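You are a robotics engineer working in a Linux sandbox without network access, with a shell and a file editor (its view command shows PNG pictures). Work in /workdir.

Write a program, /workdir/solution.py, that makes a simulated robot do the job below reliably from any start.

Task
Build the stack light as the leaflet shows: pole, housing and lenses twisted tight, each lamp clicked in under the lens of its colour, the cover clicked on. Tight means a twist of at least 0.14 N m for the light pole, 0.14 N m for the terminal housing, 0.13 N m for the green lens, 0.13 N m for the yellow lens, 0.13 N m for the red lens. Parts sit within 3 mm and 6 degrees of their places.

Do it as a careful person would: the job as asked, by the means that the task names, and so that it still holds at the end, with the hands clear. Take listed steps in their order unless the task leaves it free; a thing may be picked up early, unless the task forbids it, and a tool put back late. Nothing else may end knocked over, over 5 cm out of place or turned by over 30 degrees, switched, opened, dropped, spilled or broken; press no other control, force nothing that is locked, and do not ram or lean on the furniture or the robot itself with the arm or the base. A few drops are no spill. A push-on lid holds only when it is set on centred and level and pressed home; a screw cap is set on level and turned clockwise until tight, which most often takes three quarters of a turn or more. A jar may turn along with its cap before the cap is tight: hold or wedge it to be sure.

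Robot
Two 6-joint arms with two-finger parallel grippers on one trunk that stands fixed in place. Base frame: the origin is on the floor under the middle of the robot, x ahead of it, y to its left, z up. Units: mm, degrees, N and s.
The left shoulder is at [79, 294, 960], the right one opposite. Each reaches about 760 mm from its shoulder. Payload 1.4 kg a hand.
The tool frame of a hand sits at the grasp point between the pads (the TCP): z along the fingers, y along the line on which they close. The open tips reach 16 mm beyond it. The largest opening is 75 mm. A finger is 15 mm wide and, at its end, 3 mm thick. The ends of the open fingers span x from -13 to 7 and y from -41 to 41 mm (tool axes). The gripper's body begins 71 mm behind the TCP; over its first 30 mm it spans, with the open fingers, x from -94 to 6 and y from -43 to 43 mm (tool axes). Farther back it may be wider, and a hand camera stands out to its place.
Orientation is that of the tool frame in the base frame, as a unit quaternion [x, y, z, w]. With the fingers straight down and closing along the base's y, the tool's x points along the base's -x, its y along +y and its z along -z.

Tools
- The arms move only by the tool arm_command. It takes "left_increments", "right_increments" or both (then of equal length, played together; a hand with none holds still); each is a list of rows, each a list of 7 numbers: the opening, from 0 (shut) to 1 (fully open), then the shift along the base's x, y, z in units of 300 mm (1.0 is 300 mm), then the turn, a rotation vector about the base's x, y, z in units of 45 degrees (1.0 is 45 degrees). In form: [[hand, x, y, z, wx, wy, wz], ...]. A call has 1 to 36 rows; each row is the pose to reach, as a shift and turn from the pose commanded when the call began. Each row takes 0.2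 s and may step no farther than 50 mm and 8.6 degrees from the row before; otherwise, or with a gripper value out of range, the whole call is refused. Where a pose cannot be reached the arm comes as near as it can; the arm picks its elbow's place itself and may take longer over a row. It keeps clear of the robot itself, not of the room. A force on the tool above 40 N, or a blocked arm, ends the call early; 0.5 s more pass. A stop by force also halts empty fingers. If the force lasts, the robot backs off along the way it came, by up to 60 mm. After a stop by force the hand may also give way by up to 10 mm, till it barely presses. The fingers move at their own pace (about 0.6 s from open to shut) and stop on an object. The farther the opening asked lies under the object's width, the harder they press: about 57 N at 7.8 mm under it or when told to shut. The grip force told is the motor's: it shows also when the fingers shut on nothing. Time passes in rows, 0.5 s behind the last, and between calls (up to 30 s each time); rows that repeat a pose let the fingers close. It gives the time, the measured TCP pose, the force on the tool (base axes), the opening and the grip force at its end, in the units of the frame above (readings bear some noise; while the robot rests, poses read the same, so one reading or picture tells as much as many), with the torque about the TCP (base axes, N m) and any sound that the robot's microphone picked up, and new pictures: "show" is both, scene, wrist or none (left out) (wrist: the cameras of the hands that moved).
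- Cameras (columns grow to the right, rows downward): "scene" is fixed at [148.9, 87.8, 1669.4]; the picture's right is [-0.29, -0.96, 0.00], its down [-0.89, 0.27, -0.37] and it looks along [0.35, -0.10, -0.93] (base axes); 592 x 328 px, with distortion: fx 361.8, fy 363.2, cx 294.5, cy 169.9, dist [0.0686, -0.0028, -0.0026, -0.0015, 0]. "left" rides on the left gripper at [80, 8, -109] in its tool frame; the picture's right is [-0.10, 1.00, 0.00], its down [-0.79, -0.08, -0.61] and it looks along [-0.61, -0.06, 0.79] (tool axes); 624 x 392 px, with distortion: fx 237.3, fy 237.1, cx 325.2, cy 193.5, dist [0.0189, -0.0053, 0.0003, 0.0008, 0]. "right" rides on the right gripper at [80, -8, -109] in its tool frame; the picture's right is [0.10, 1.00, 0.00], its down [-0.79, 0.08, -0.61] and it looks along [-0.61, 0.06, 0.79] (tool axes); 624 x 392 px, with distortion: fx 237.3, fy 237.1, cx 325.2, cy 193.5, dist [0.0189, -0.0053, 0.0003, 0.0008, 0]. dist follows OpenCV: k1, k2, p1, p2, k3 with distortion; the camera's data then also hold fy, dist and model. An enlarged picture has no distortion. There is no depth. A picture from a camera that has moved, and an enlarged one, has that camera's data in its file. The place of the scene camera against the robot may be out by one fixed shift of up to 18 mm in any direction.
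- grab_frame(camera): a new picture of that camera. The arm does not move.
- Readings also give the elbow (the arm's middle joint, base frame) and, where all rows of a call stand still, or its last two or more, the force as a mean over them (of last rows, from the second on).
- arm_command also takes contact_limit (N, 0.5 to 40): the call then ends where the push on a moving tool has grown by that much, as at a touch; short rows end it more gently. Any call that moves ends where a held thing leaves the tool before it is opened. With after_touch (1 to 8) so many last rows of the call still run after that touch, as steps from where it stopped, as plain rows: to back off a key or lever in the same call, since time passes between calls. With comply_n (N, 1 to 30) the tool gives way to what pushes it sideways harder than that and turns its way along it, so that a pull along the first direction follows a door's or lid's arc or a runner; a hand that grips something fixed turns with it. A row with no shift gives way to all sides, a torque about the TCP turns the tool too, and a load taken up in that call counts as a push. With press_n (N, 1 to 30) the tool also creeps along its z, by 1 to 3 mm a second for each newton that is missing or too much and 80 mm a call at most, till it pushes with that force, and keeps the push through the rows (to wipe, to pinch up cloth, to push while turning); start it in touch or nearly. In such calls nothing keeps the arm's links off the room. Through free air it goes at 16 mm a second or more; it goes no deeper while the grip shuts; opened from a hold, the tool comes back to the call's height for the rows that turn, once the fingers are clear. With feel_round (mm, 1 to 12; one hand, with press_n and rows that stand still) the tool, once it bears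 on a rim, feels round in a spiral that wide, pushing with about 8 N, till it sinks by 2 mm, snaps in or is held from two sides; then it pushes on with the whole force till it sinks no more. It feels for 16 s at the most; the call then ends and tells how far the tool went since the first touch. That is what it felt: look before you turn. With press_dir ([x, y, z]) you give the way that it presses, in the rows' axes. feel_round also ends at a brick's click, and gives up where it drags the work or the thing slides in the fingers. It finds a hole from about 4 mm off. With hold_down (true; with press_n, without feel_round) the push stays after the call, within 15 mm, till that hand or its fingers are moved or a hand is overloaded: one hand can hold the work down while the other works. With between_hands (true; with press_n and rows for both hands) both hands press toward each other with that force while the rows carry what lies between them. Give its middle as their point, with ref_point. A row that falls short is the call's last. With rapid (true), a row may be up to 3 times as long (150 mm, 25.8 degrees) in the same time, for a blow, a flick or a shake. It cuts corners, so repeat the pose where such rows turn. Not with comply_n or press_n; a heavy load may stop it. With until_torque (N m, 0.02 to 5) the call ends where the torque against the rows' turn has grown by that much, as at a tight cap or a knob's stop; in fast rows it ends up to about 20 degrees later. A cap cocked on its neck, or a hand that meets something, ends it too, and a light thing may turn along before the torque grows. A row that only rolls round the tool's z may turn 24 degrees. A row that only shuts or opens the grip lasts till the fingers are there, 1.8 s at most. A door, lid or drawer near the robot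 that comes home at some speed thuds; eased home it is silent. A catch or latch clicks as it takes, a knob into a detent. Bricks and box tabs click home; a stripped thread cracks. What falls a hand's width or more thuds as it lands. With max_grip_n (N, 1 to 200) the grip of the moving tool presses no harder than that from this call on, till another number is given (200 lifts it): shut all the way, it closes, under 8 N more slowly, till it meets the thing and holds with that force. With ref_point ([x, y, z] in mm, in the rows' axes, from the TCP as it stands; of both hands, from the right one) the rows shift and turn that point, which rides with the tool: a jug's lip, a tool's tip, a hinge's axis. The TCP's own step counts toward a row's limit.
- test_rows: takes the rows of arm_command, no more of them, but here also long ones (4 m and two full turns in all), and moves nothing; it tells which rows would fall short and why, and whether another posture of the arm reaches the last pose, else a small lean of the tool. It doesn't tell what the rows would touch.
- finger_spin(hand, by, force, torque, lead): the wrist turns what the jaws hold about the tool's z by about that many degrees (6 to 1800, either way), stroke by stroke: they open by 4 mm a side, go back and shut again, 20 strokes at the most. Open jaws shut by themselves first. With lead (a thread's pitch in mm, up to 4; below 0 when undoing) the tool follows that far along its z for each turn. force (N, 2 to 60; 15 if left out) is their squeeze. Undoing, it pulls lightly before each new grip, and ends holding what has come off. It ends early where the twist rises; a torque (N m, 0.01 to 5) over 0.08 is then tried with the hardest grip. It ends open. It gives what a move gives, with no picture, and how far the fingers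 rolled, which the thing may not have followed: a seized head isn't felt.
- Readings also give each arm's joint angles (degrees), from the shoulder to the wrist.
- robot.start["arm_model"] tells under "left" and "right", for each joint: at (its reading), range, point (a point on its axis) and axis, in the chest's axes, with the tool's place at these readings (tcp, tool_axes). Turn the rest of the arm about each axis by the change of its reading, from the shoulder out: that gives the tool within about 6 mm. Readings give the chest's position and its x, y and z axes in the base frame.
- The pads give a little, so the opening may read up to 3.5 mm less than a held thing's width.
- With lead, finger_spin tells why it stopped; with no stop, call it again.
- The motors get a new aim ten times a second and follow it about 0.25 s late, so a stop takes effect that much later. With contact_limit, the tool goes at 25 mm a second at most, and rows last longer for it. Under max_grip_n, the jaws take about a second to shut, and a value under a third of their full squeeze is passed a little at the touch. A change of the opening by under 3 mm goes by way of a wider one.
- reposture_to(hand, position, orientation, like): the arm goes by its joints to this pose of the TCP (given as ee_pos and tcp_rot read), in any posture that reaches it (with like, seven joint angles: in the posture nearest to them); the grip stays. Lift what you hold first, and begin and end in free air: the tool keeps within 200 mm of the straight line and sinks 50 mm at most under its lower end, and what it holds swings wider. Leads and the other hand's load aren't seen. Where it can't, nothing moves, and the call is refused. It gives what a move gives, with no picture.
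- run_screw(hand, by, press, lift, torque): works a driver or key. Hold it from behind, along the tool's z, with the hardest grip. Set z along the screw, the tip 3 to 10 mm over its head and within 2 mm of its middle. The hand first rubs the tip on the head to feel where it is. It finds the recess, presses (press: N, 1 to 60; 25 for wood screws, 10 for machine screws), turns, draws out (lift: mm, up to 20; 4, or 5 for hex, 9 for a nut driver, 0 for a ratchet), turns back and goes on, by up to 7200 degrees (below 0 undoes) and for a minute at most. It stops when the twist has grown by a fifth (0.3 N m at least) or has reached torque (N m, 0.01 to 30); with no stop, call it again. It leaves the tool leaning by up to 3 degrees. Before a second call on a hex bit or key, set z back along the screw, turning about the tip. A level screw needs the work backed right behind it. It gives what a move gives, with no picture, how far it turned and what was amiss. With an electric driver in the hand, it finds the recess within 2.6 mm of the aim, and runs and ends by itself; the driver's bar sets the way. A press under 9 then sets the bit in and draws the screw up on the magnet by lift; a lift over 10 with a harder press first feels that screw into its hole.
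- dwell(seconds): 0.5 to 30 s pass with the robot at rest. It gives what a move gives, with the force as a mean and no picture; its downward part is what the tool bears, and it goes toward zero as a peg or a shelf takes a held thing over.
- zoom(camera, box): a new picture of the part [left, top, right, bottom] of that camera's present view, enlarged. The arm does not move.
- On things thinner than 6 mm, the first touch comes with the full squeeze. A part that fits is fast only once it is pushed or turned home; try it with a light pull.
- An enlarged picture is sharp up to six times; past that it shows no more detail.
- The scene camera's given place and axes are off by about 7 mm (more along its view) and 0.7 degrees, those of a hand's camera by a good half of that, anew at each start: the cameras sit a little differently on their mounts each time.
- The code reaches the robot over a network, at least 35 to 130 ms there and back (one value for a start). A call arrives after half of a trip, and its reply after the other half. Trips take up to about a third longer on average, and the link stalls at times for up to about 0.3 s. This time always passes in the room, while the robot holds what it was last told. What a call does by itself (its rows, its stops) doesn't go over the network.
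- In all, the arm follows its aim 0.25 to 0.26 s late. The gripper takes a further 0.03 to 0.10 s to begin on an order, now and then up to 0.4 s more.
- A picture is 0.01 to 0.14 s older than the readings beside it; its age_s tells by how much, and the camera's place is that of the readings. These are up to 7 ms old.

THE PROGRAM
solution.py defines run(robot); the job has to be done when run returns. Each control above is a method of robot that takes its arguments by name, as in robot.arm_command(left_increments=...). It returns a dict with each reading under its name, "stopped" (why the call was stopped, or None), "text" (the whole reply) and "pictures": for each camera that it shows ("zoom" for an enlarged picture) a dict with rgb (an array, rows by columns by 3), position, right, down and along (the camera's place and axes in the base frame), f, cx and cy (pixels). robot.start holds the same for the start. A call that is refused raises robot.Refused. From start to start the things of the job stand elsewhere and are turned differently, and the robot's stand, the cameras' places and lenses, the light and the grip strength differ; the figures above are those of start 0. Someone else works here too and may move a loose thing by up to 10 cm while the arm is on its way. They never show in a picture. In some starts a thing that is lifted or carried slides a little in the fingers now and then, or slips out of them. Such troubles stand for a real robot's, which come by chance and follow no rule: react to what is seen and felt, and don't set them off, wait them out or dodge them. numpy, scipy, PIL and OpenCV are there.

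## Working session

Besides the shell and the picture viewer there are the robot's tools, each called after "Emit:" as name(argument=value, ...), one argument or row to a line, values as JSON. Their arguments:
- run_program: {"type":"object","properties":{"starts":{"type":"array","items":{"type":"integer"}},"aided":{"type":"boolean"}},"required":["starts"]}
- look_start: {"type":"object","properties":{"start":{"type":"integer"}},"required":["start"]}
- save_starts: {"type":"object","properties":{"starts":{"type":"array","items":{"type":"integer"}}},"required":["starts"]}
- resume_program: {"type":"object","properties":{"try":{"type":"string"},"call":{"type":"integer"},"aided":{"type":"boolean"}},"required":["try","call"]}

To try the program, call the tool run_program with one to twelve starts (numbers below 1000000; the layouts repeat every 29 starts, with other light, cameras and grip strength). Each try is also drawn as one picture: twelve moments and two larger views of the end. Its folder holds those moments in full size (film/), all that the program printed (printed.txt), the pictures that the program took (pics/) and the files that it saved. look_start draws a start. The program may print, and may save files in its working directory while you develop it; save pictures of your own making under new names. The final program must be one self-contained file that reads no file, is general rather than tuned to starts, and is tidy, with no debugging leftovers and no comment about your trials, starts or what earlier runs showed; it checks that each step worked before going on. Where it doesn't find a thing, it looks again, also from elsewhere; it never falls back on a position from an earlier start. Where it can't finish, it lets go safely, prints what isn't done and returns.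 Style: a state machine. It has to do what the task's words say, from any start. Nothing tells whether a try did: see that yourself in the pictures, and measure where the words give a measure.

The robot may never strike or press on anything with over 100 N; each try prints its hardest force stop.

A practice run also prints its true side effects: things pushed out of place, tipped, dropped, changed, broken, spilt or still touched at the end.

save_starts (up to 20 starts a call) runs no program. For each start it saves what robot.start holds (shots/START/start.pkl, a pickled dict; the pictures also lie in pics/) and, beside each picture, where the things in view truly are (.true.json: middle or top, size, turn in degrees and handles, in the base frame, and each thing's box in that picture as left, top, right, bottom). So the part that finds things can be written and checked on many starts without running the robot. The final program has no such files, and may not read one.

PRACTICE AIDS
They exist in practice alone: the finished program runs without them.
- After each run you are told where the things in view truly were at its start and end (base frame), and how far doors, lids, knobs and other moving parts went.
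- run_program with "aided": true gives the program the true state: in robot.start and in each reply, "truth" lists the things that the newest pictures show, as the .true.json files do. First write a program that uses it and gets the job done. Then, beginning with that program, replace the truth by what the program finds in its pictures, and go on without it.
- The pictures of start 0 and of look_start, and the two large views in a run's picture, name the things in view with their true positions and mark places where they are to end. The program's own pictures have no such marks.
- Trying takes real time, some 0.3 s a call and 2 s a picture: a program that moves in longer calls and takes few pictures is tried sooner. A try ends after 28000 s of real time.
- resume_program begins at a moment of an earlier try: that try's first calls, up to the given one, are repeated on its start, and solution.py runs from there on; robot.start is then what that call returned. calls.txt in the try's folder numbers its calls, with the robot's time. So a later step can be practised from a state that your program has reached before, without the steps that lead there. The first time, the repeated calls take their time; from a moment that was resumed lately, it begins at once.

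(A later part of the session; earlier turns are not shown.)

```bash
cd /workdir; ls; wc -l src/*; cat src/a_geom.py src/b_vision.py
```

```text
__pycache__
b.sh
dev
exp
pics
runs
shots
solution.py
src
src_old
start0
  158 src/a_geom.py
  294 src/b_vision.py
  234 src/c_arm.py
   96 src/d_fit.py
  249 src/e_rig.py
   56 src/f_space.py
  253 src/g_plan.py
 1340 total
"""Builds the stack light with two arms.

Units are mm, degrees, N and N m. A pose is a 4 x 4 matrix in the base frame.
"""
import copy
import functools
import itertools
from collections import Counter, namedtuple

import cv2
import numpy as np
from scipy.spatial import ConvexHull
from scipy.spatial.transform import Rotation

# ---------------------------------------------------------------- geometry

UP = np.array([0.0, 0.0, 1.0])
SIDE = {"left": 1, "right": -1}


def rot(vector):
    """The rotation matrix of a rotation vector."""
    return cv2.Rodrigues(np.radians(np.array(vector, float)))[0]


def rotvec(matrix):
    return np.degrees(Rotation.from_matrix(matrix[:3, :3]).as_rotvec())


def pose(matrix, place):
    out = np.eye(4)
    out[:3, :3], out[:3, 3] = matrix, place
    return out


def inverse(frame):
    return pose(frame[:3, :3].T, -frame[:3, :3].T @ frame[:3, 3])


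def apply(frame, points):
    return np.asarray(points) @ frame[:3, :3].T + frame[:3, 3]


def shifted(frame, shift):
    return pose(frame[:3, :3], frame[:3, 3] + shift)


def turned(frame, vector, about):
    """The pose turned by a rotation vector about a point."""
    turn = rot(vector)
    return pose(turn, about - turn @ about) @ frame


def unit(vector):
    return vector / (np.linalg.norm(vector, axis=-1, keepdims=True) + 1e-12)


def turn_between(a, b):
    """The shortest rotation vector that takes direction a to direction b."""
    normal = np.cross(a, b)
    return unit(normal) * np.degrees(np.arctan2(np.linalg.norm(normal), a @ b))


def heading(vector):
    return np.degrees(np.arctan2(vector[1], vector[0]))


def level(angle):
    """The level unit vector with this heading."""
    return np.array([np.cos(np.radians(angle)), np.sin(np.radians(angle)), 0.0])


def wrap(angle):
    return (angle + 180) % 360 - 180


def attitude(yaw, tilt):
    """Tool axes with level jaws, the fingers leaning from straight down toward the heading yaw."""
    return rot([0, 0, yaw]) @ rot([0, 180 - tilt, 0])


def box(xs, ys, zs):
    return np.array(list(itertools.product(xs, ys, zs)), float)


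def lattice(low, high, step=1):
    """A grid of points in a plane, as rows by columns by two."""
    return np.stack(np.meshgrid(np.arange(low[0], high[0], step), np.arange(low[1], high[1], step)), -1)


def apart(a, b):
    """The level distance between points."""
    return np.linalg.norm(np.asarray(a)[..., :2] - np.asarray(b)[..., :2], axis=-1)


# -------------------------------------------------------------- kinematics

REST_ANGLES = np.array([0.0, 0, 90, 0, 90, 0])


class Chain:
    """The six joints of one arm, taken from the robot's own arm model."""

    def __init__(self, start, hand):
        model = start["arm_model"][hand]
        chest = pose(np.array(start["chest axes"]).T, start["chest position"])
        joints = [i for i, (low, high) in enumerate(model["range"]) if high > low]
        self.low, self.high = np.array(model["range"])[joints].T
        points, axes, moved = [], [], chest
        for i, rest in zip(joints, REST_ANGLES):
            point, axis = np.array(model["point"][i]), unit(np.array(model["axis"][i]))
            points.append(apply(moved, point))
            axes.append(moved[:3, :3] @ axis)
            moved = moved @ turned(np.eye(4), axis * (rest - model["at"][i]), point)
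        self.points, self.axes = np.array(points), np.round(axes)
        tool = moved @ pose(np.array(model["tool_axes"]).T, model["tcp"])
        self.tool = pose(np.round(tool[:3, :3]), tool[:3, 3])
        self.base = self.points[0] * [1, 1, 0]
        self.twists = np.zeros((6, 4, 4))
        self.twists[:, :3, :3] = np.cross(np.eye(3), self.axes[:, None])
        self.twists[:, :3, 3] = np.cross(self.points, self.axes)

    def frames(self, q):
        """How each link has moved from its place at the rest angles, in one posture or in each of many."""
        steps = (np.eye(4) + np.sin(angle) * twist + (1 - np.cos(angle)) * (twist @ twist)
                 for angle, twist in zip(np.radians(q - REST_ANGLES).T[..., None, None], self.twists))
        return np.array(list(itertools.accumulate(steps, np.matmul)))

    def forward(self, q):
        return self.frames(q)[-1] @ self.tool

    def levers(self, q, at=None):
        """How a point (the TCP if none is given) moves with each joint, in mm for each radian."""
        frames = self.frames(q)
        twists = frames @ self.twists @ np.linalg.inv(frames)
        at = (frames[-1] @ self.tool)[:3, 3] if at is None else at
        return np.einsum("jab,...b->...ja", twists[:, :3, :3], at) + twists[:, :3, 3]

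    def solve(self, tool):
        """The elbow-up joint angles for a tool pose, whatever their limits; None if out of reach."""
        base, shoulder, elbow, pitch, yaw, roll = self.points
        link = tool @ inverse(self.tool)
        wrist = apply(link, [yaw[0], yaw[1], roll[2]]) - base
        swing = heading(wrist)
        turn = rot([0, 0, -swing]) @ link[:3, :3]
        dip = np.arctan2(-turn[2, 0], turn[0, 0])
        sideways = np.degrees(np.arcsin(np.clip(turn[1, 0], -1, 1)))
        spin = np.degrees(np.arctan2(-turn[1, 2], turn[1, 1]))
        out = np.hypot(*wrist[:2]) - (shoulder - base)[0] - (yaw - pitch)[0] * np.cos(dip)
        high = wrist[2] - (shoulder - base)[2] + (yaw - pitch)[0] * np.sin(dip)
        upper, fore, span = np.linalg.norm(elbow - shoulder), np.linalg.norm(pitch - elbow), np.hypot(out, high)
        if not abs(upper - fore) < span < upper + fore:
            return None
        bend = np.arccos((span ** 2 - upper ** 2 - fore ** 2) / (2 * upper * fore))
        lean = np.degrees(np.arctan2(out, high) - np.arctan2(fore * np.sin(bend), upper + fore * np.cos(bend)))
        fold = np.degrees(bend + np.arcsin((pitch - elbow)[2] / fore))
        return np.array([swing * self.axes[0, 2], lean, fold, np.degrees(dip) + 90 - lean - fold,
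                         90 + sideways * self.axes[4, 2], spin * self.axes[5, 0]])


# ------------------------------------------------------------------ shapes

TABLE_Z = 740.0
TABLE, BLACK, HOLE, STEEL, BEIGE, GREEN, YELLOW, RED, OTHER, HIDDEN = range(10)
COLOURS = np.array([[160, 148, 122], [48, 48, 50], [12, 12, 12], [160, 160, 162], [150, 140, 120],
                    [30, 105, 60], [205, 150, 20], [150, 32, 30], [0, 0, 0], [0, 0, 0]], float)
TINTS = {"green": GREEN, "yellow": YELLOW, "red": RED}


def stud(z, face):
    return [(5.8, z, face), (5.8, z + 7, STEEL), (5, z + 7, STEEL), (5, z + 9, STEEL), (0, z + 9, STEEL)]


def neck(z):
    return [(25, z, BLACK), (21.4, z, BLACK), (21.4, z + 4.4, BLACK), (20.2, z + 6, BLACK),
            (5.6, z + 6, BLACK), (0, z + 6, HOLE)]


def lamp_profile(tint):
    return [(5.1, 0, BEIGE), (5.1, 9, BEIGE), (8, 9, BEIGE), (8, 12, BEIGE), (8, 27, tint),
            (6.3, 30.8, tint), (4.1, 32.7, tint), (2.2, 33.6, tint), (0, 34, tint)]


class Part:
    """A part of the kit: a solid of revolution, in rows of radius, height and the material up to that corner.

    When home, its underside lies overlap mm below the top of the part under it. The fingertips hold it
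    at grip_height. Its holder is None on the table, else the arm that grips it or the part that it sits on.
    """

    def __init__(self, name, profile, weight, grip_height, under=None, overlap=0, torque=None):
        self.name, self.weight, self.grip_height = name, weight, grip_height
        self.under, self.overlap, self.torque = under, overlap, torque
        self.profile = np.array([(0, 0, BLACK)] + profile, float)
        self.radius, self.height = self.profile[:, :2].max(0)
        self.width = 2 * self.profile[self.profile[:, 1] > grip_height, 0].max()
        self.opening = min(self.width + 30, FULL_OPENING)
        self.storey = under.storey + under.height - overlap if under else 0
        self.found, self.holder, self.fast = False, None, False


def kit():
    """The parts in the order in which the leaflet builds them."""
    foot = Part("light foot", [(45, 0, BLACK), (45, 9, BLACK), (42, 12, BLACK), (17, 12, BLACK), (17, 19, BLACK),
                               (16, 20, BLACK)] + stud(20, BLACK), 6.5, 14.5)
    pole = Part("light pole", [(12.5, 0, STEEL), (12.5, 50, STEEL)] + stud(50, STEEL), 0.4, 22, foot, 9, 0.14)
    parts = [foot, pole, Part("terminal housing", [(25, 0, BLACK)] + neck(34), 0.4, 12, pole, 9, 0.14)]
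    for colour, tint in TINTS.items():
        parts += [Part(colour + " lamp", lamp_profile(tint), 0.1, 17, parts[-1], 9),
                  Part(colour + " lens", [(25, 0, tint), (25, 40, tint)] + neck(46), 0.4, 18, parts[-1], 6, 0.13)]
    cover = [(25, 0, BLACK), (25, 14, BLACK), (24.2, 15, BLACK), (0, 15, BLACK)]
    return parts + [Part("top cover", cover, 0.2, 4, parts[-1], 6)]


FULL_OPENING = 75.0

# A finger in tool axes, with y counted outward from its pad: its outline, and two hulls that fill it.
FINGER_OUTLINE = np.array([(-35, 0.7, -18.8), (-6.7, -0.2, 15), (5.3, 0, 16.4), (7.4, 2, 14.1),
                           (8.6, 6.2, -14.7), (9.2, 20.1, -49.4)])
FINGER_WAIST = [(8.6, 6.2, -14.7), (8.6, 0.3, -14.7), (-31.6, 0.6, -14.7), (-31.6, 6.2, -14.7)]
FINGER_HULLS = [np.array(FINGER_WAIST + [(-6.7, -0.2, 15), (-6.7, 2, 15), (5.3, 0, 16.4), (7.4, 2, 14.1)]),
                np.array(FINGER_WAIST + [(9.3, 22, -53), (10, 24, -72), (10, 1, -72), (-80, 1, -72),
                                         (-80, 24, -72)])]
PALM = box((-94, 11), (-45, 45), (-135, -64))


def nominal_mount(hand):
    """Where a hand's camera is meant to sit in the tool frame."""
    side = SIDE[hand]
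    return pose(rot([0, 0, 90 + 5.6 * side]) @ rot([-37.75, 0, 0]), [80.2, 7.85 * side, -109])


def hand_hulls(opening):
    """Convex point sets that make up a gripper, in tool axes."""
    return [PALM] + [(hull + [0, opening / 2, 0]) * [1, side, 1] for hull in FINGER_HULLS for side in (-1, 1)]


# ------------------------------------------------------------------ vision


def tones(rgb):
    """Log brightness and two log colour ratios, which shading hardly changes."""
    log = np.log(np.asarray(rgb, np.float32) + 20)
    return np.stack([log.mean(-1), 1.5 * (log[..., 0] - log[..., 1]),
                     1.5 * (log[..., :2].mean(-1) - log[..., 2])], -1)


TONES = tones(COLOURS)


def sample(image, pixels, method=cv2.INTER_LINEAR):
    pixels = pixels.astype(np.float32)
    return cv2.remap(image, pixels[..., 0], pixels[..., 1], method, borderMode=cv2.BORDER_REPLICATE)


def grown(mask, radius):
    """A mask widened by so many pixels, or narrowed if that is below 0."""
    disc = cv2.getStructuringElement(cv2.MORPH_ELLIPSE, (2 * abs(radius) + 1,) * 2)
    return (cv2.dilate if radius > 0 else cv2.erode)(mask.astype(np.uint8), disc) > 0


def inset(mask):
    """How many pixels each pixel lies inside a mask."""
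    return cv2.distanceTransform(mask.astype(np.uint8), cv2.DIST_L2, cv2.DIST_MASK_PRECISE)


class View:
    """A picture without distortion, with its pinhole model."""

    def __init__(self, rgb, focal, centre):
        self.rgb, self.focal, self.centre = rgb.astype(np.float32), focal, centre
        self.size = np.array(rgb.shape[1::-1])
        self.tones = tones(cv2.GaussianBlur(self.rgb, (0, 0), 0.8))
        self.light = cv2.GaussianBlur((self.rgb / 255) ** 2.2, (0, 0), 0.6)

    @classmethod
    def of(cls, picture, gains):
        rgb, focal, cx, cy = picture["rgb"], picture["f"], picture["cx"], picture["cy"]
        if picture.get("dist") is not None:
            real, ideal = (np.array([[focal, 0, cx], [0, fy, cy], [0, 0, 1]]) for fy in (picture["fy"], focal))
            grid = cv2.initUndistortRectifyMap(real, np.array(picture["dist"]), None, ideal, rgb.shape[1::-1],
                                               cv2.CV_32FC2)[0]
            rgb = sample(rgb, grid, cv2.INTER_CUBIC)
        return cls(rgb * gains, focal, np.array([cx, cy]) - 0.5)

    def materials(self):
        """What each pixel seems to be made of."""
        bright, red, yellow = np.moveaxis(self.tones - TONES[TABLE], -1, 0)
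        tests = {GREEN: red < -0.35, RED: red > 0.65, YELLOW: yellow > 0.45,
                 TABLE: (abs(red) < 0.06) & (abs(yellow) < 0.06) & (abs(bright + 0.22) < 0.45),
                 BLACK: bright < -0.42, STEEL: (yellow < -0.06) & (bright < 0.35)}
        return np.select(list(tests.values()), list(tests), OTHER).astype(np.uint8)

    def halved(self):
        small = cv2.resize(self.rgb, None, fx=0.5, fy=0.5, interpolation=cv2.INTER_AREA)
        return View(small, self.focal / 2, (self.centre - 0.5) / 2)

    def pixels(self, points):
        return points[..., :2] / points[..., 2:] * self.focal + self.centre

    def rays(self, pixels):
        return np.concatenate([(pixels - self.centre) / self.focal, np.ones(pixels.shape[:-1] + (1,))], -1)

    def contains(self, pixels, margin=5):
        return (pixels > margin).all(-1) & (pixels < self.size - 1 - margin).all(-1)


def hit_solid(profile, base, axis, rays):
    """The depth at which rays from the origin meet a solid of revolution, and the material there."""
    depth, material = np.full(len(rays), np.inf), np.zeros(len(rays), int)
    radius, height = profile[:, :2].max(0)
    middle, length = base + axis * height / 2, (rays * rays).sum(1)
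    near = middle @ middle - (rays @ middle) ** 2 / length < radius ** 2 + height ** 2 / 4 + 1
    if near.any():
        z0, dz = -base @ axis, (rays[near] @ axis)[:, None]
        a, b, c = length[near, None] - dz ** 2, -(rays[near] @ base)[:, None] - z0 * dz, base @ base - z0 ** 2
        (r1, h1), (r2, h2) = profile[:-1, :2].T, profile[1:, :2].T
        with np.errstate(all="ignore"):
            slope = (r2 - r1) / (h2 - h1)
            r0 = r1 + slope * (z0 - h1)
            qa, qb, qc = a - (slope * dz) ** 2, b - r0 * slope * dz, c - r0 ** 2
            t = np.where(h1 == h2, (h1 - z0) / dz, (-qb - np.sqrt(qb * qb - qa * qc)) / qa)
            z, r = z0 + t * dz, np.sqrt(a * t * t + 2 * b * t + c)
            met = np.where(h1 == h2, (r - r1) * (r - r2) <= 0, (z >= h1) & (z <= h2)) & (t > 0)
        t = np.where(met, t, np.inf)
        depth[near], material[near] = t.min(1), profile[1:, 2][t.argmin(1)]
    return depth, material


def hit_hull(planes, rays):
    """The depth at which rays from the origin meet a convex body."""
    slope = rays @ planes[:, :3].T
    with np.errstate(all="ignore"):
        t = -planes[:, 3] / slope
    enter, leave = np.where(slope < 0, t, 0).max(1), np.where(slope > 0, t, np.inf).min(1)
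    return np.where(enter < leave, enter, np.inf)


def contours(profile, base, axis, step):
    """Points and tangents of a solid's silhouette and colour borders, as seen from the origin."""
    height = -base @ axis
    toward = -base - height * axis
    distance, e1 = np.linalg.norm(toward), unit(toward)
    e2 = np.cross(axis, e1)
    run = np.diff(profile[:, :2], axis=0)
    offset = -run[:, 1] * profile[:-1, 0] - run[:, 0] * (height - profile[:-1, 1])
    points, tangents = [], []
    for i, (radius, z, material) in enumerate(profile[1:-1], 1):
        angle = np.linspace(-np.pi, np.pi, int(2 * np.pi * radius / step) + 4, endpoint=False)
        below, above = (run[k, 1] * distance * np.cos(angle) + offset[k] > 0 for k in (i - 1, i))
        angle = angle[(below != above) | (below & (material != profile[i + 1, 2]))][:, None]
        points.append(base + axis * z + radius * (np.cos(angle) * e1 + np.sin(angle) * e2))
        tangents.append(np.cos(angle) * e2 - np.sin(angle) * e1)
        count = int(np.hypot(*run[i]) / step + 0.7)
        if count and abs(offset[i]) < run[i, 1] * distance:
            cosine = -offset[i] / (run[i, 1] * distance)
            along = profile[i, :2] + run[i] * (np.arange(count)[:, None] + 0.5) / count
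            for side in (-1, 1):
                out = cosine * e1 + side * np.sqrt(1 - cosine ** 2) * e2
                points.append(base + along[:, 1:] * axis + along[:, :1] * out)
                tangents.append(np.tile(run[i, 0] * out + run[i, 1] * axis, (count, 1)))
    return np.vstack(points), np.vstack(tangents)


class Edges:
    """Points on model edges with their pixels and normals, and the change of tone expected across each."""

    def __init__(self, view, points, tangents):
        keep = (points[:, 2] > 20) & view.contains(view.pixels(points))
        self.view, self.points, self.pixels = view, points[keep], view.pixels(points[keep])
        self.normals = unit(1e3 * (view.pixels(self.points + 1e-3 * tangents[keep]) - self.pixels)[:, ::-1] * [1, -1])
        self.change = np.tile(TONES[TABLE] - TONES[BLACK], (len(self.points), 1))

    def __len__(self):
        return len(self.points)

    def keep(self, chosen):
        self.points, self.pixels = self.points[chosen], self.pixels[chosen]
        self.normals, self.change = self.normals[chosen], self.change[chosen]

    def slopes(self):
        """How far each edge moves along its normal when its point moves."""
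        sink = -(self.normals * self.points[:, :2]).sum(1) / self.points[:, 2]
        return np.c_[self.normals, sink] * self.view.focal / self.points[:, 2:]

    @staticmethod
    def merit(steps, change):
        """How well steps of tone agree with the expected change; between pale things, hue counts most."""
        stress = np.where(abs(change[:, :1]) < 0.25, [0.25, 1, 1], 1)
        steps, change = steps * stress, change * stress
        size = np.linalg.norm(change, axis=1)
        along = (steps * change).sum(2) / size
        return np.tanh(1.8 * along / size) * np.clip(along / (np.linalg.norm(steps, axis=2) + 0.02), 0, 1)

    def support(self, shifts):
        """For each shift of the whole outline, how well it lies on fitting edges."""
        some = slice(0, None, 1 + len(self) // 150)
        pixels, across = self.pixels[some] + shifts[:, None], 1.5 * self.normals[some]
        steps = sample(self.view.tones, pixels + across) - sample(self.view.tones, pixels - across)
        return self.merit(steps, self.change[some]).mean(1)

    def locate(self, reach):
        """How far along its normal each edge really lies, and how much to trust that (0 if not found)."""
        places = np.arange(-reach - 3, reach + 3.01, 0.5)
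        line = self.pixels[:, None] + self.normals[:, None] * places[:, None]
        rows, tone = np.arange(len(self)), sample(self.view.tones, line).swapaxes(0, 1)
        merit = self.merit(tone[9:-3] - tone[3:-9], self.change).T
        best = (merit * np.exp(-0.5 * (places[6:-6] / (reach + 1)) ** 2)).argmax(1)
        light = sample(self.view.light, line, cv2.INTER_CUBIC)[rows[:, None], best[:, None] + np.arange(13)]
        before, after = light[:, 2], light[:, 10]
        rise = ((light[:, 2:] - light[:, :-2]) * (after - before)[:, None]).sum(2)
        peak = rise[:, 1:-1].argmax(1) + 1
        a, b, c = rise[rows, peak - 1], rise[rows, peak], rise[rows, peak + 1]
        glare = 0.2 * (after - before).sum(1) / ((after + before).sum(1) + 1e-3)
        offset = places[best + peak + 1] + 0.25 * (a - c) / np.minimum(a - 2 * b + c, -1e-12) + glare
        found = (merit[rows, best] > 0.2) & (b >= a) & (b >= c)
        contrast = merit[rows, best] * np.linalg.norm(self.change, axis=1)
        return np.where(found, offset, 0), found * np.clip(contrast / 0.6, 0.2, 1)


class Scene:
    """Solids of revolution (profile, base, axis) before a camera, and convex bodies that may hide them."""

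    def __init__(self, solids, bodies):
        self.solids, self.bodies = solids, [ConvexHull(points).equations for points in bodies]

    def cast(self, rays):
        """The depth and material of what each ray meets first."""
        shape, rays = rays.shape[:-1], rays.reshape(-1, 3)
        depth, material = np.full(len(rays), np.inf), np.full(len(rays), TABLE)
        hits = [hit_solid(*solid, rays) for solid in self.solids]
        for hit, kind in hits + [(hit_hull(planes, rays), HIDDEN) for planes in self.bodies]:
            material = np.where(hit < depth, kind, material)
            depth = np.minimum(hit, depth)
        return depth.reshape(shape), material.reshape(shape)

    def mask(self, view):
        """The pixels that show any of it."""
        depth = self.cast(view.rays(lattice((1, 1), view.size, 3)))[0]
        return sample(np.isfinite(depth).astype(np.float32), (lattice((0, 0), view.size) - 1) / 3) > 0

    def edges(self, view, solid):
        """The edges of a solid that should show clearly in the view."""
        profile, base, axis = solid
        edges = Edges(view, *contours(profile, base, axis, 2.5 * max(base[2], 80) / view.focal))
        if len(edges):
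            across = edges.pixels + edges.normals * np.array([-2, -0.15, 0.15, 2])[:, None, None]
            depth, kind = self.cast(view.rays(across))
            edges.change = TONES[kind[2]] - TONES[kind[1]]
            edges.keep((abs(depth[1:3].min(0) - edges.points[:, 2]) < 5) & (kind[0] == kind[1]) & (kind[2] == kind[3])
                       & (kind != HIDDEN).all(0) & (np.linalg.norm(edges.change, axis=1) > 0.15))
        return edges
```

```bash
cd /workdir; cat src/c_arm.py src/d_fit.py
```

```text
# -------------------------------------------------------------------- arms

STIFFNESS = np.array([1.4, 1.4, 1.4, 0.175, 0.175, 0.175])  # N m for each degree that a joint lags
STICTION = np.array([0.45, 1.4, 1.05, 1.15, 1.0, 0.9])  # degrees of lag before a joint follows
PLAY = np.array([0.15, 0, 0, 0.15, 0.15, 0.1])  # degrees of backlash each way
DROOP = np.array([0, 0.22, 0.14, 0.05, 0, 0])  # degrees by which a freed joint rests beyond its aim
SHAKE = STICTION * [1, 1, -1, 1, 1, 1]
SHOULDER, WRIST = np.array([0, 1, 0, 0, 0, 0]), np.array([0, 0, 0, 1, 1, 0])
LINK_MASSES = np.array([1.47, 0.98, 0.47, 0.4, 0.7])
LINK_MIDDLES = [(80, 1092), (203, 1254), (399, 1323), (434, 1284), (465, 1284)]
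SLACK = 0.11  # degrees of joint error that change with every move

# What is learnt of an arm from its pictures: the expected values and their spreads.
ARM_ERRORS = {
    "offset": ([0] * 6, [0.5, 0.6, 0.7, 2.4, 1.8, 2.2]),
    "gain": ([0] * 6, [0.15, 0.3, 0.3, 0.5, 0.3, 0.15]),
    "flex": ([0.08, 0.08, 0.08, 0.6, 0.6, 0.5], [0.02, 0.04, 0.05, 0.3, 0.3, 0.3]),
    "slack": ([0] * 6, [SLACK] * 6),
    "stand": ([0, 0, 0, 0, -1], [15, 5, 5, 0.25, 0.5]),
    "mount": ([0] * 6, [2.7, 2.7, 5.5, 0.35, 0.35, 0.35]),
}


class Setback(Exception):
    """A step did not go as planned."""


class Belief:
    """A Gaussian estimate of named blocks of numbers."""

    def __init__(self):
        self.mean, self.cov, self.slots = np.zeros(0), np.zeros((0, 0)), {}

    def __getitem__(self, name):
        return self.mean[self.slots[name]]

    def reset(self, name, value, spread):
        """Start a block afresh, with one deviation for each of its numbers."""
        if name not in self.slots:
            self.slots[name] = slice(len(self.mean), len(self.mean) + len(value))
            self.mean, self.cov = np.pad(self.mean, (0, len(value))), np.pad(self.cov, (0, len(value)))
        self.fade(name, 0.0)
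        self.mean[self.slots[name]] = value
        self.loosen(name, spread)

    def fade(self, name, share):
        slot = self.slots[name]
        self.mean[slot] *= share
        self.cov[:, slot] *= share
        self.cov.T[:, slot] *= share

    def loosen(self, name, spread):
        self.cov[self.slots[name], self.slots[name]] += np.diag(np.square(spread))

    def slopes(self, function):
        """The derivative of a function that reads this belief."""
        now, columns = function(), []
        for i in range(len(self.mean)):
            self.mean[i] += 1e-4
            columns.append((function() - now) / 1e-4)
            self.mean[i] -= 1e-4
        return np.array(columns).T

    def learn(self, misses):
        """Update so that misses(), in units of their noise, become small; a few of them may be false."""
        prior = self.mean.copy()
        for scale in (30, 10, 4, 2):
            slopes, miss = self.slopes(misses), misses()
            link = self.cov @ slopes.T
            gain = link @ np.linalg.inv(slopes @ link + np.diag((1 + (miss / scale) ** 2) ** 2 * scale / 2))
            self.mean = prior + gain @ (slopes @ (self.mean - prior) - miss)
        self.cov -= gain @ link.T


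class Arm:
    """One arm: its readings, the estimate of where it truly is, and motion that allows for its soft joints.

    A posture is a set of true joint angles; q is what the motors read.
    """

    def __init__(self, rig, hand):
        self.rig, self.hand, self.chain, self.belief = rig, hand, Chain(rig.robot.start, hand), rig.belief
        for name, (value, spread) in ARM_ERRORS.items():
            self.belief.reset((hand, name), value, spread)
        self.q = self.load = self.force = self.torque = self.opening = None
        self.play, self.press, self.gains = np.zeros(6), 0.0, np.ones(3)
        self.read(rig.robot.start)
        self.aim, self.grip = self.q.copy(), FULL_OPENING
        self.belief.learn(lambda: (self.tool() - self.chain.forward(self.q))[:3, 3] / 6)

    def read(self, reply):
        """Take in the readings of a reply."""
        def value(name):
            return np.array(reply[f"{self.hand}_{name}"], float)
        q = np.delete(value("joint angles"), 2)
        slopes, miss = np.radians(self.chain.levers(q)), value("ee_pos") - self.chain.forward(q)[:3, 3]
        q += slopes @ np.linalg.solve(slopes.T @ slopes + 4 * np.eye(3), miss)
        if self.q is not None:
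            self.play = np.clip(self.play - 0.6 * (q - self.q), -PLAY, PLAY)
            self.unsettle(np.exp(-abs(q - self.q) / 4 - abs(q - self.q).max() / 40))
        self.q, self.load = q, self.loads(q)
        self.force, self.torque, self.opening = value("contact_force"), value("wrist_torque"), float(value("opening"))

    def unsettle(self, share):
        """Keep only this share of what is known of the small errors that change with every move."""
        self.belief.fade((self.hand, "slack"), share)
        self.belief.loosen((self.hand, "slack"), np.full(6, SLACK) * np.sqrt(1 - share ** 2))

    def loads(self, q):
        """The torques on the joints from the arm's weight and from its push."""
        middles = [apply(frame, [x, self.chain.base[1], z]) for frame, (x, z) in zip(self.chain.frames(q)[1:], LINK_MIDDLES)]
        levers = np.tril(self.chain.levers(q, np.array(middles))[..., 2], 1)
        return (self.press * self.chain.levers(q)[:, 2] - 9.81 * LINK_MASSES @ levers) / 1000

    def error(self, q, load):
        """How far the joints truly stand from the readings q."""
        offset, gain, flex, slack = (self.belief[self.hand, name] for name in ("offset", "gain", "flex", "slack"))
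        return offset + slack + self.play + gain * np.radians(q - [25, 35, 70, 60, 90, 0]) + flex * load

    def posture(self):
        return self.q + self.error(self.q, self.load)

    def stand(self):
        """How the whole arm is shifted and tipped against its model."""
        x, y, z, roll, pitch = self.belief[self.hand, "stand"]
        return shifted(turned(np.eye(4), [roll, pitch, 0], self.chain.points[0]), [x, y, z])

    def tool(self, posture=None):
        """Where the tool truly is, now or in a given posture."""
        return self.stand() @ self.chain.forward(self.posture() if posture is None else posture)

    def mount(self):
        change = self.belief[self.hand, "mount"]
        return nominal_mount(self.hand) @ pose(rot(change[3:]), change[:3])

    def camera(self):
        return self.tool() @ self.mount()

    def bearing(self, place):
        return heading(place - self.chain.base)

    def solve(self, tool, margin=0.0):
        """The posture for a tool pose; None if it lies within margin degrees of a limit or a straight elbow."""
        posture = self.chain.solve(inverse(self.stand()) @ tool)
        if posture is None:
            return None
        q = posture - self.error(self.q, self.load)
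        return posture if min((q - self.chain.low).min(), (self.chain.high - q).min(), q[2] - 18) > margin else None

    def aim_for(self, posture):
        """The motors' aims that hold a posture while the tool pushes down with the present press."""
        guess = posture - self.error(self.q, self.load)
        bracing = -self.press * self.chain.levers(posture)[:, 2] / 1000 / STIFFNESS
        return posture - self.error(guess, self.loads(guess)) - DROOP + bracing

    def send(self, aims, **options):
        """Give the motors these aims, one a row."""
        rows = []
        for aim in aims:
            aim = np.clip(aim, self.chain.low + 0.3, self.chain.high - 0.3)
            aim[2] = max(aim[2], 16)
            last = rows[-1] if rows else self.aim
            step = inverse(self.chain.forward(last)) @ self.chain.forward(aim)
            count = 1 + int(max(np.linalg.norm(step[:3, 3]) / 46, np.linalg.norm(rotvec(step)) / 8.2))
            rows += list(np.linspace(last, aim, count + 1)[1:])
        for first in range(0, len(rows), 36):
            start, increments = self.chain.forward(self.aim), []
            for goal in self.chain.forward(np.array(rows[first:first + 36])):
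                increments.append(np.r_[self.grip / FULL_OPENING, (goal - start)[:3, 3] / 300,
                                        rotvec(goal @ inverse(start)) / 45].tolist())
            reply = self.rig.call("arm_command", **{self.hand + "_increments": increments}, **options)
            self.aim = rows[first + len(increments) - 1]
            if reply["stopped"] or "out of reach" in reply["text"]:
                self.regain()
                raise Setback(reply["stopped"] or "a pose was out of reach")

    def regain(self):
        """Make the motors aim at where the arm stands, after a call that left their aim unknown."""
        self.aim, self.press = self.q.copy(), 0.0
        tool = self.chain.forward(self.q)
        try:
            self.rig.call("reposture_to", hand=self.hand, position=tool[:3, 3].tolist(),
                          orientation=Rotation.from_matrix(tool[:3, :3]).as_quat().tolist())
        except self.rig.robot.Refused:
            pass

    def follow(self, path):
        """Run through postures, one a row, leading each joint by what its friction would make it lag."""
        aims, last = [], self.posture()
        lead = self.aim - self.aim_for(last)
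        for posture in path:
            lead = np.clip(lead + 4 * (posture - last), -0.9 * STICTION, 0.9 * STICTION)
            aims.append(self.aim_for(posture) + lead)
            last = posture
        self.send(aims + aims[-1:])

    def run_through(self, postures, speed):
        """Follow the way through some postures at speed mm a row, with gentle ends."""
        postures = np.array([self.posture()] + list(postures))
        strides = np.linalg.norm(np.diff(self.chain.forward(postures)[:, :3, 3], axis=0), axis=1)
        rows = np.r_[0, np.cumsum(np.maximum(strides / speed, abs(np.diff(postures, axis=0)).max(1) / 5) + 1e-6)]
        times = rows[-1] * (1 - np.cos(np.linspace(0, np.pi, 3 + int(rows[-1]))[1:])) / 2
        self.follow(np.array([np.interp(times, rows, joint) for joint in postures.T]).T)

    def need(self, tool):
        posture = self.solve(tool, -1.5)
        if posture is None:
            raise Setback("a pose is out of reach")
        return posture

    def move(self, goal, speed=10):
        """Go straight to a nearby pose."""
        start = self.tool()
        turn, shift = rotvec(goal @ inverse(start)), (goal - start)[:3, 3]
        self.run_through([self.need(shifted(turned(start, turn * share, start[:3, 3]), shift * share))
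                          for share in np.linspace(0.2, 1, 5)], speed)

    def settle(self, posture, size=1.45, joints=1):
        """Come to rest exactly in a nearby posture: a fading shake of the aims lets the joints slip free."""
        aim = self.aim_for(posture)
        shakes = [each * (-1) ** k for k, each in enumerate(np.arange(size, 0.55, -0.12)) for _ in range(2)]
        self.send([aim + SHAKE * joints * shake for shake in shakes + [0]])

    def bear(self, press, posture=None):
        """Change the downward push of the tool; below 0 it carries a weight."""
        posture = self.posture() if posture is None else posture
        count, self.press = 3 + int(abs(press - self.press) / 4), press
        self.send(np.linspace(self.aim, self.aim_for(posture), count)[1:])

        self.grip = opening
        self.send([self.aim] * 3)


# ----------------------------------------------------------------- sensing


class Fit:
    """One Kalman update of the belief from the edges in a view.

    state() gives six numbers for each thing in the view; outline(view) gives, by index, a thing's
    edges and how they move with its six numbers.
    """
    MATCH = 0.45

    def __init__(self, belief, state, outline):
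        self.belief, self.outline, self.prior = belief, outline, belief.mean.copy()
        self.slopes = belief.slopes(state)
        self.link = belief.cov @ self.slopes.T
        self.spread = self.slopes @ self.link
        self.evidence = {}
        self.moved = self.gain = self.doubt = None
        self.solve()

    def solve(self):
        size = len(self.spread)
        weight, pull = np.zeros((size, size)), np.zeros(size)
        for k, (block, vector) in self.evidence.items():
            weight[6 * k:6 * k + 6, 6 * k:6 * k + 6], pull[6 * k:6 * k + 6] = block, vector
        shrink = np.linalg.inv(np.eye(size) + weight @ self.spread)
        self.belief.mean = self.prior + self.link @ shrink @ pull
        self.moved, self.gain = (self.spread @ shrink @ pull).reshape(-1, 6), shrink @ weight
        self.doubt = self.spread - self.spread @ self.gain @ self.spread

    def weigh(self, k, edges, slopes, offsets, weights, bias):
        """Note the evidence of one outline, which as a whole may be swollen or shifted by about bias pixels."""
        swell = np.sign(edges.change[:, 0])
        design = np.c_[slopes, swell, edges.normals]
        normal = (design.T * weights) @ design + np.diag([0] * 6 + [bias ** -2] * 3)
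        pull = (design.T * weights) @ offsets
        drop = normal[:6, 6:] @ np.linalg.inv(normal[6:, 6:])
        self.evidence[k] = normal[:6, :6] - drop @ normal[6:, :6], pull[:6] - drop @ pull[6:]

    def blur(self, k, slopes):
        """How many pixels a thing's edges may still be off."""
        doubt = self.doubt[6 * k:6 * k + 6, 6 * k:6 * k + 6]
        return np.sqrt(max(((slopes @ doubt) * slopes).sum(1).max(), 0))

    def catch(self, view):
        """Slide each uncertain outline over the view, clearest first; returns those that match nowhere."""
        missing, outlines = set(), self.outline(view)
        for k in sorted(outlines, key=lambda k: -np.linalg.norm(outlines[k][0].change, axis=1).sum()):
            if k not in outlines or self.blur(k, outlines[k][1]) < 1.5:
                continue
            edges, slopes = outlines[k]
            blur = self.blur(k, slopes)
            span = np.arange(-int(min(3 * blur, 45)), int(min(3 * blur, 45)) + 1, 1.0)
            shifts = np.stack(np.meshgrid(span, span), -1).reshape(-1, 2)
            support = edges.support(shifts) - 0.015 * (shifts ** 2).sum(1) / blur ** 2
            if support.max() < 0.25:
                missing.add(k)
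                continue
            offsets = edges.normals @ shifts[support.argmax()] + slopes @ self.moved[k]
            self.weigh(k, edges, slopes, offsets, np.full(len(edges), 1 / len(edges)), 1.0)
            self.solve()
            outlines = self.outline(view)
        return missing

    def refine(self, view, reach, skip):
        """Pull the outlines onto the edges within reach pixels; returns the share of each that then fits."""
        found = {}
        for k, (edges, slopes) in self.outline(view).items():
            offsets, trust = edges.locate(reach)
            found[k] = edges, slopes, offsets + slopes @ self.moved[k], trust
        for scale in (reach / 2, reach / 3, reach / 4):
            self.evidence = {}
            for k, (edges, slopes, offsets, trust) in found.items():
                if k not in skip:
                    weights = trust ** 2 / (1 + ((offsets - slopes @ self.moved[k]) / scale) ** 2)
                    self.weigh(k, edges, slopes, offsets, weights * min(1, 100 / len(edges)) / (reach / 4) ** 2, 0.2)
            self.solve()
        scores = {}
        for k, (edges, slopes, offsets, trust) in found.items():
            fits = (trust > 0) & (abs(offsets - slopes @ self.moved[k]) < 1)
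            scores[k] = np.average(fits, weights=np.minimum(np.linalg.norm(edges.change, axis=1), 0.7))
        return scores

    def run(self, view):
        views = [view]
        while views[0].focal > 420:
            views.insert(0, views[0].halved())
        skip = self.catch(views[0])
        for picture, reach in [(views[0], 5), (views[0], 4)] + [(each, 3) for each in views] + [(view, 2)]:
            scores = self.refine(picture, reach, skip)
        scores = self.refine(view, 2, {k for k, score in scores.items() if score < self.MATCH})
        self.belief.cov -= self.link @ self.gain @ self.link.T
        self.belief.cov = (self.belief.cov + self.belief.cov.T) / 2
        return scores
```

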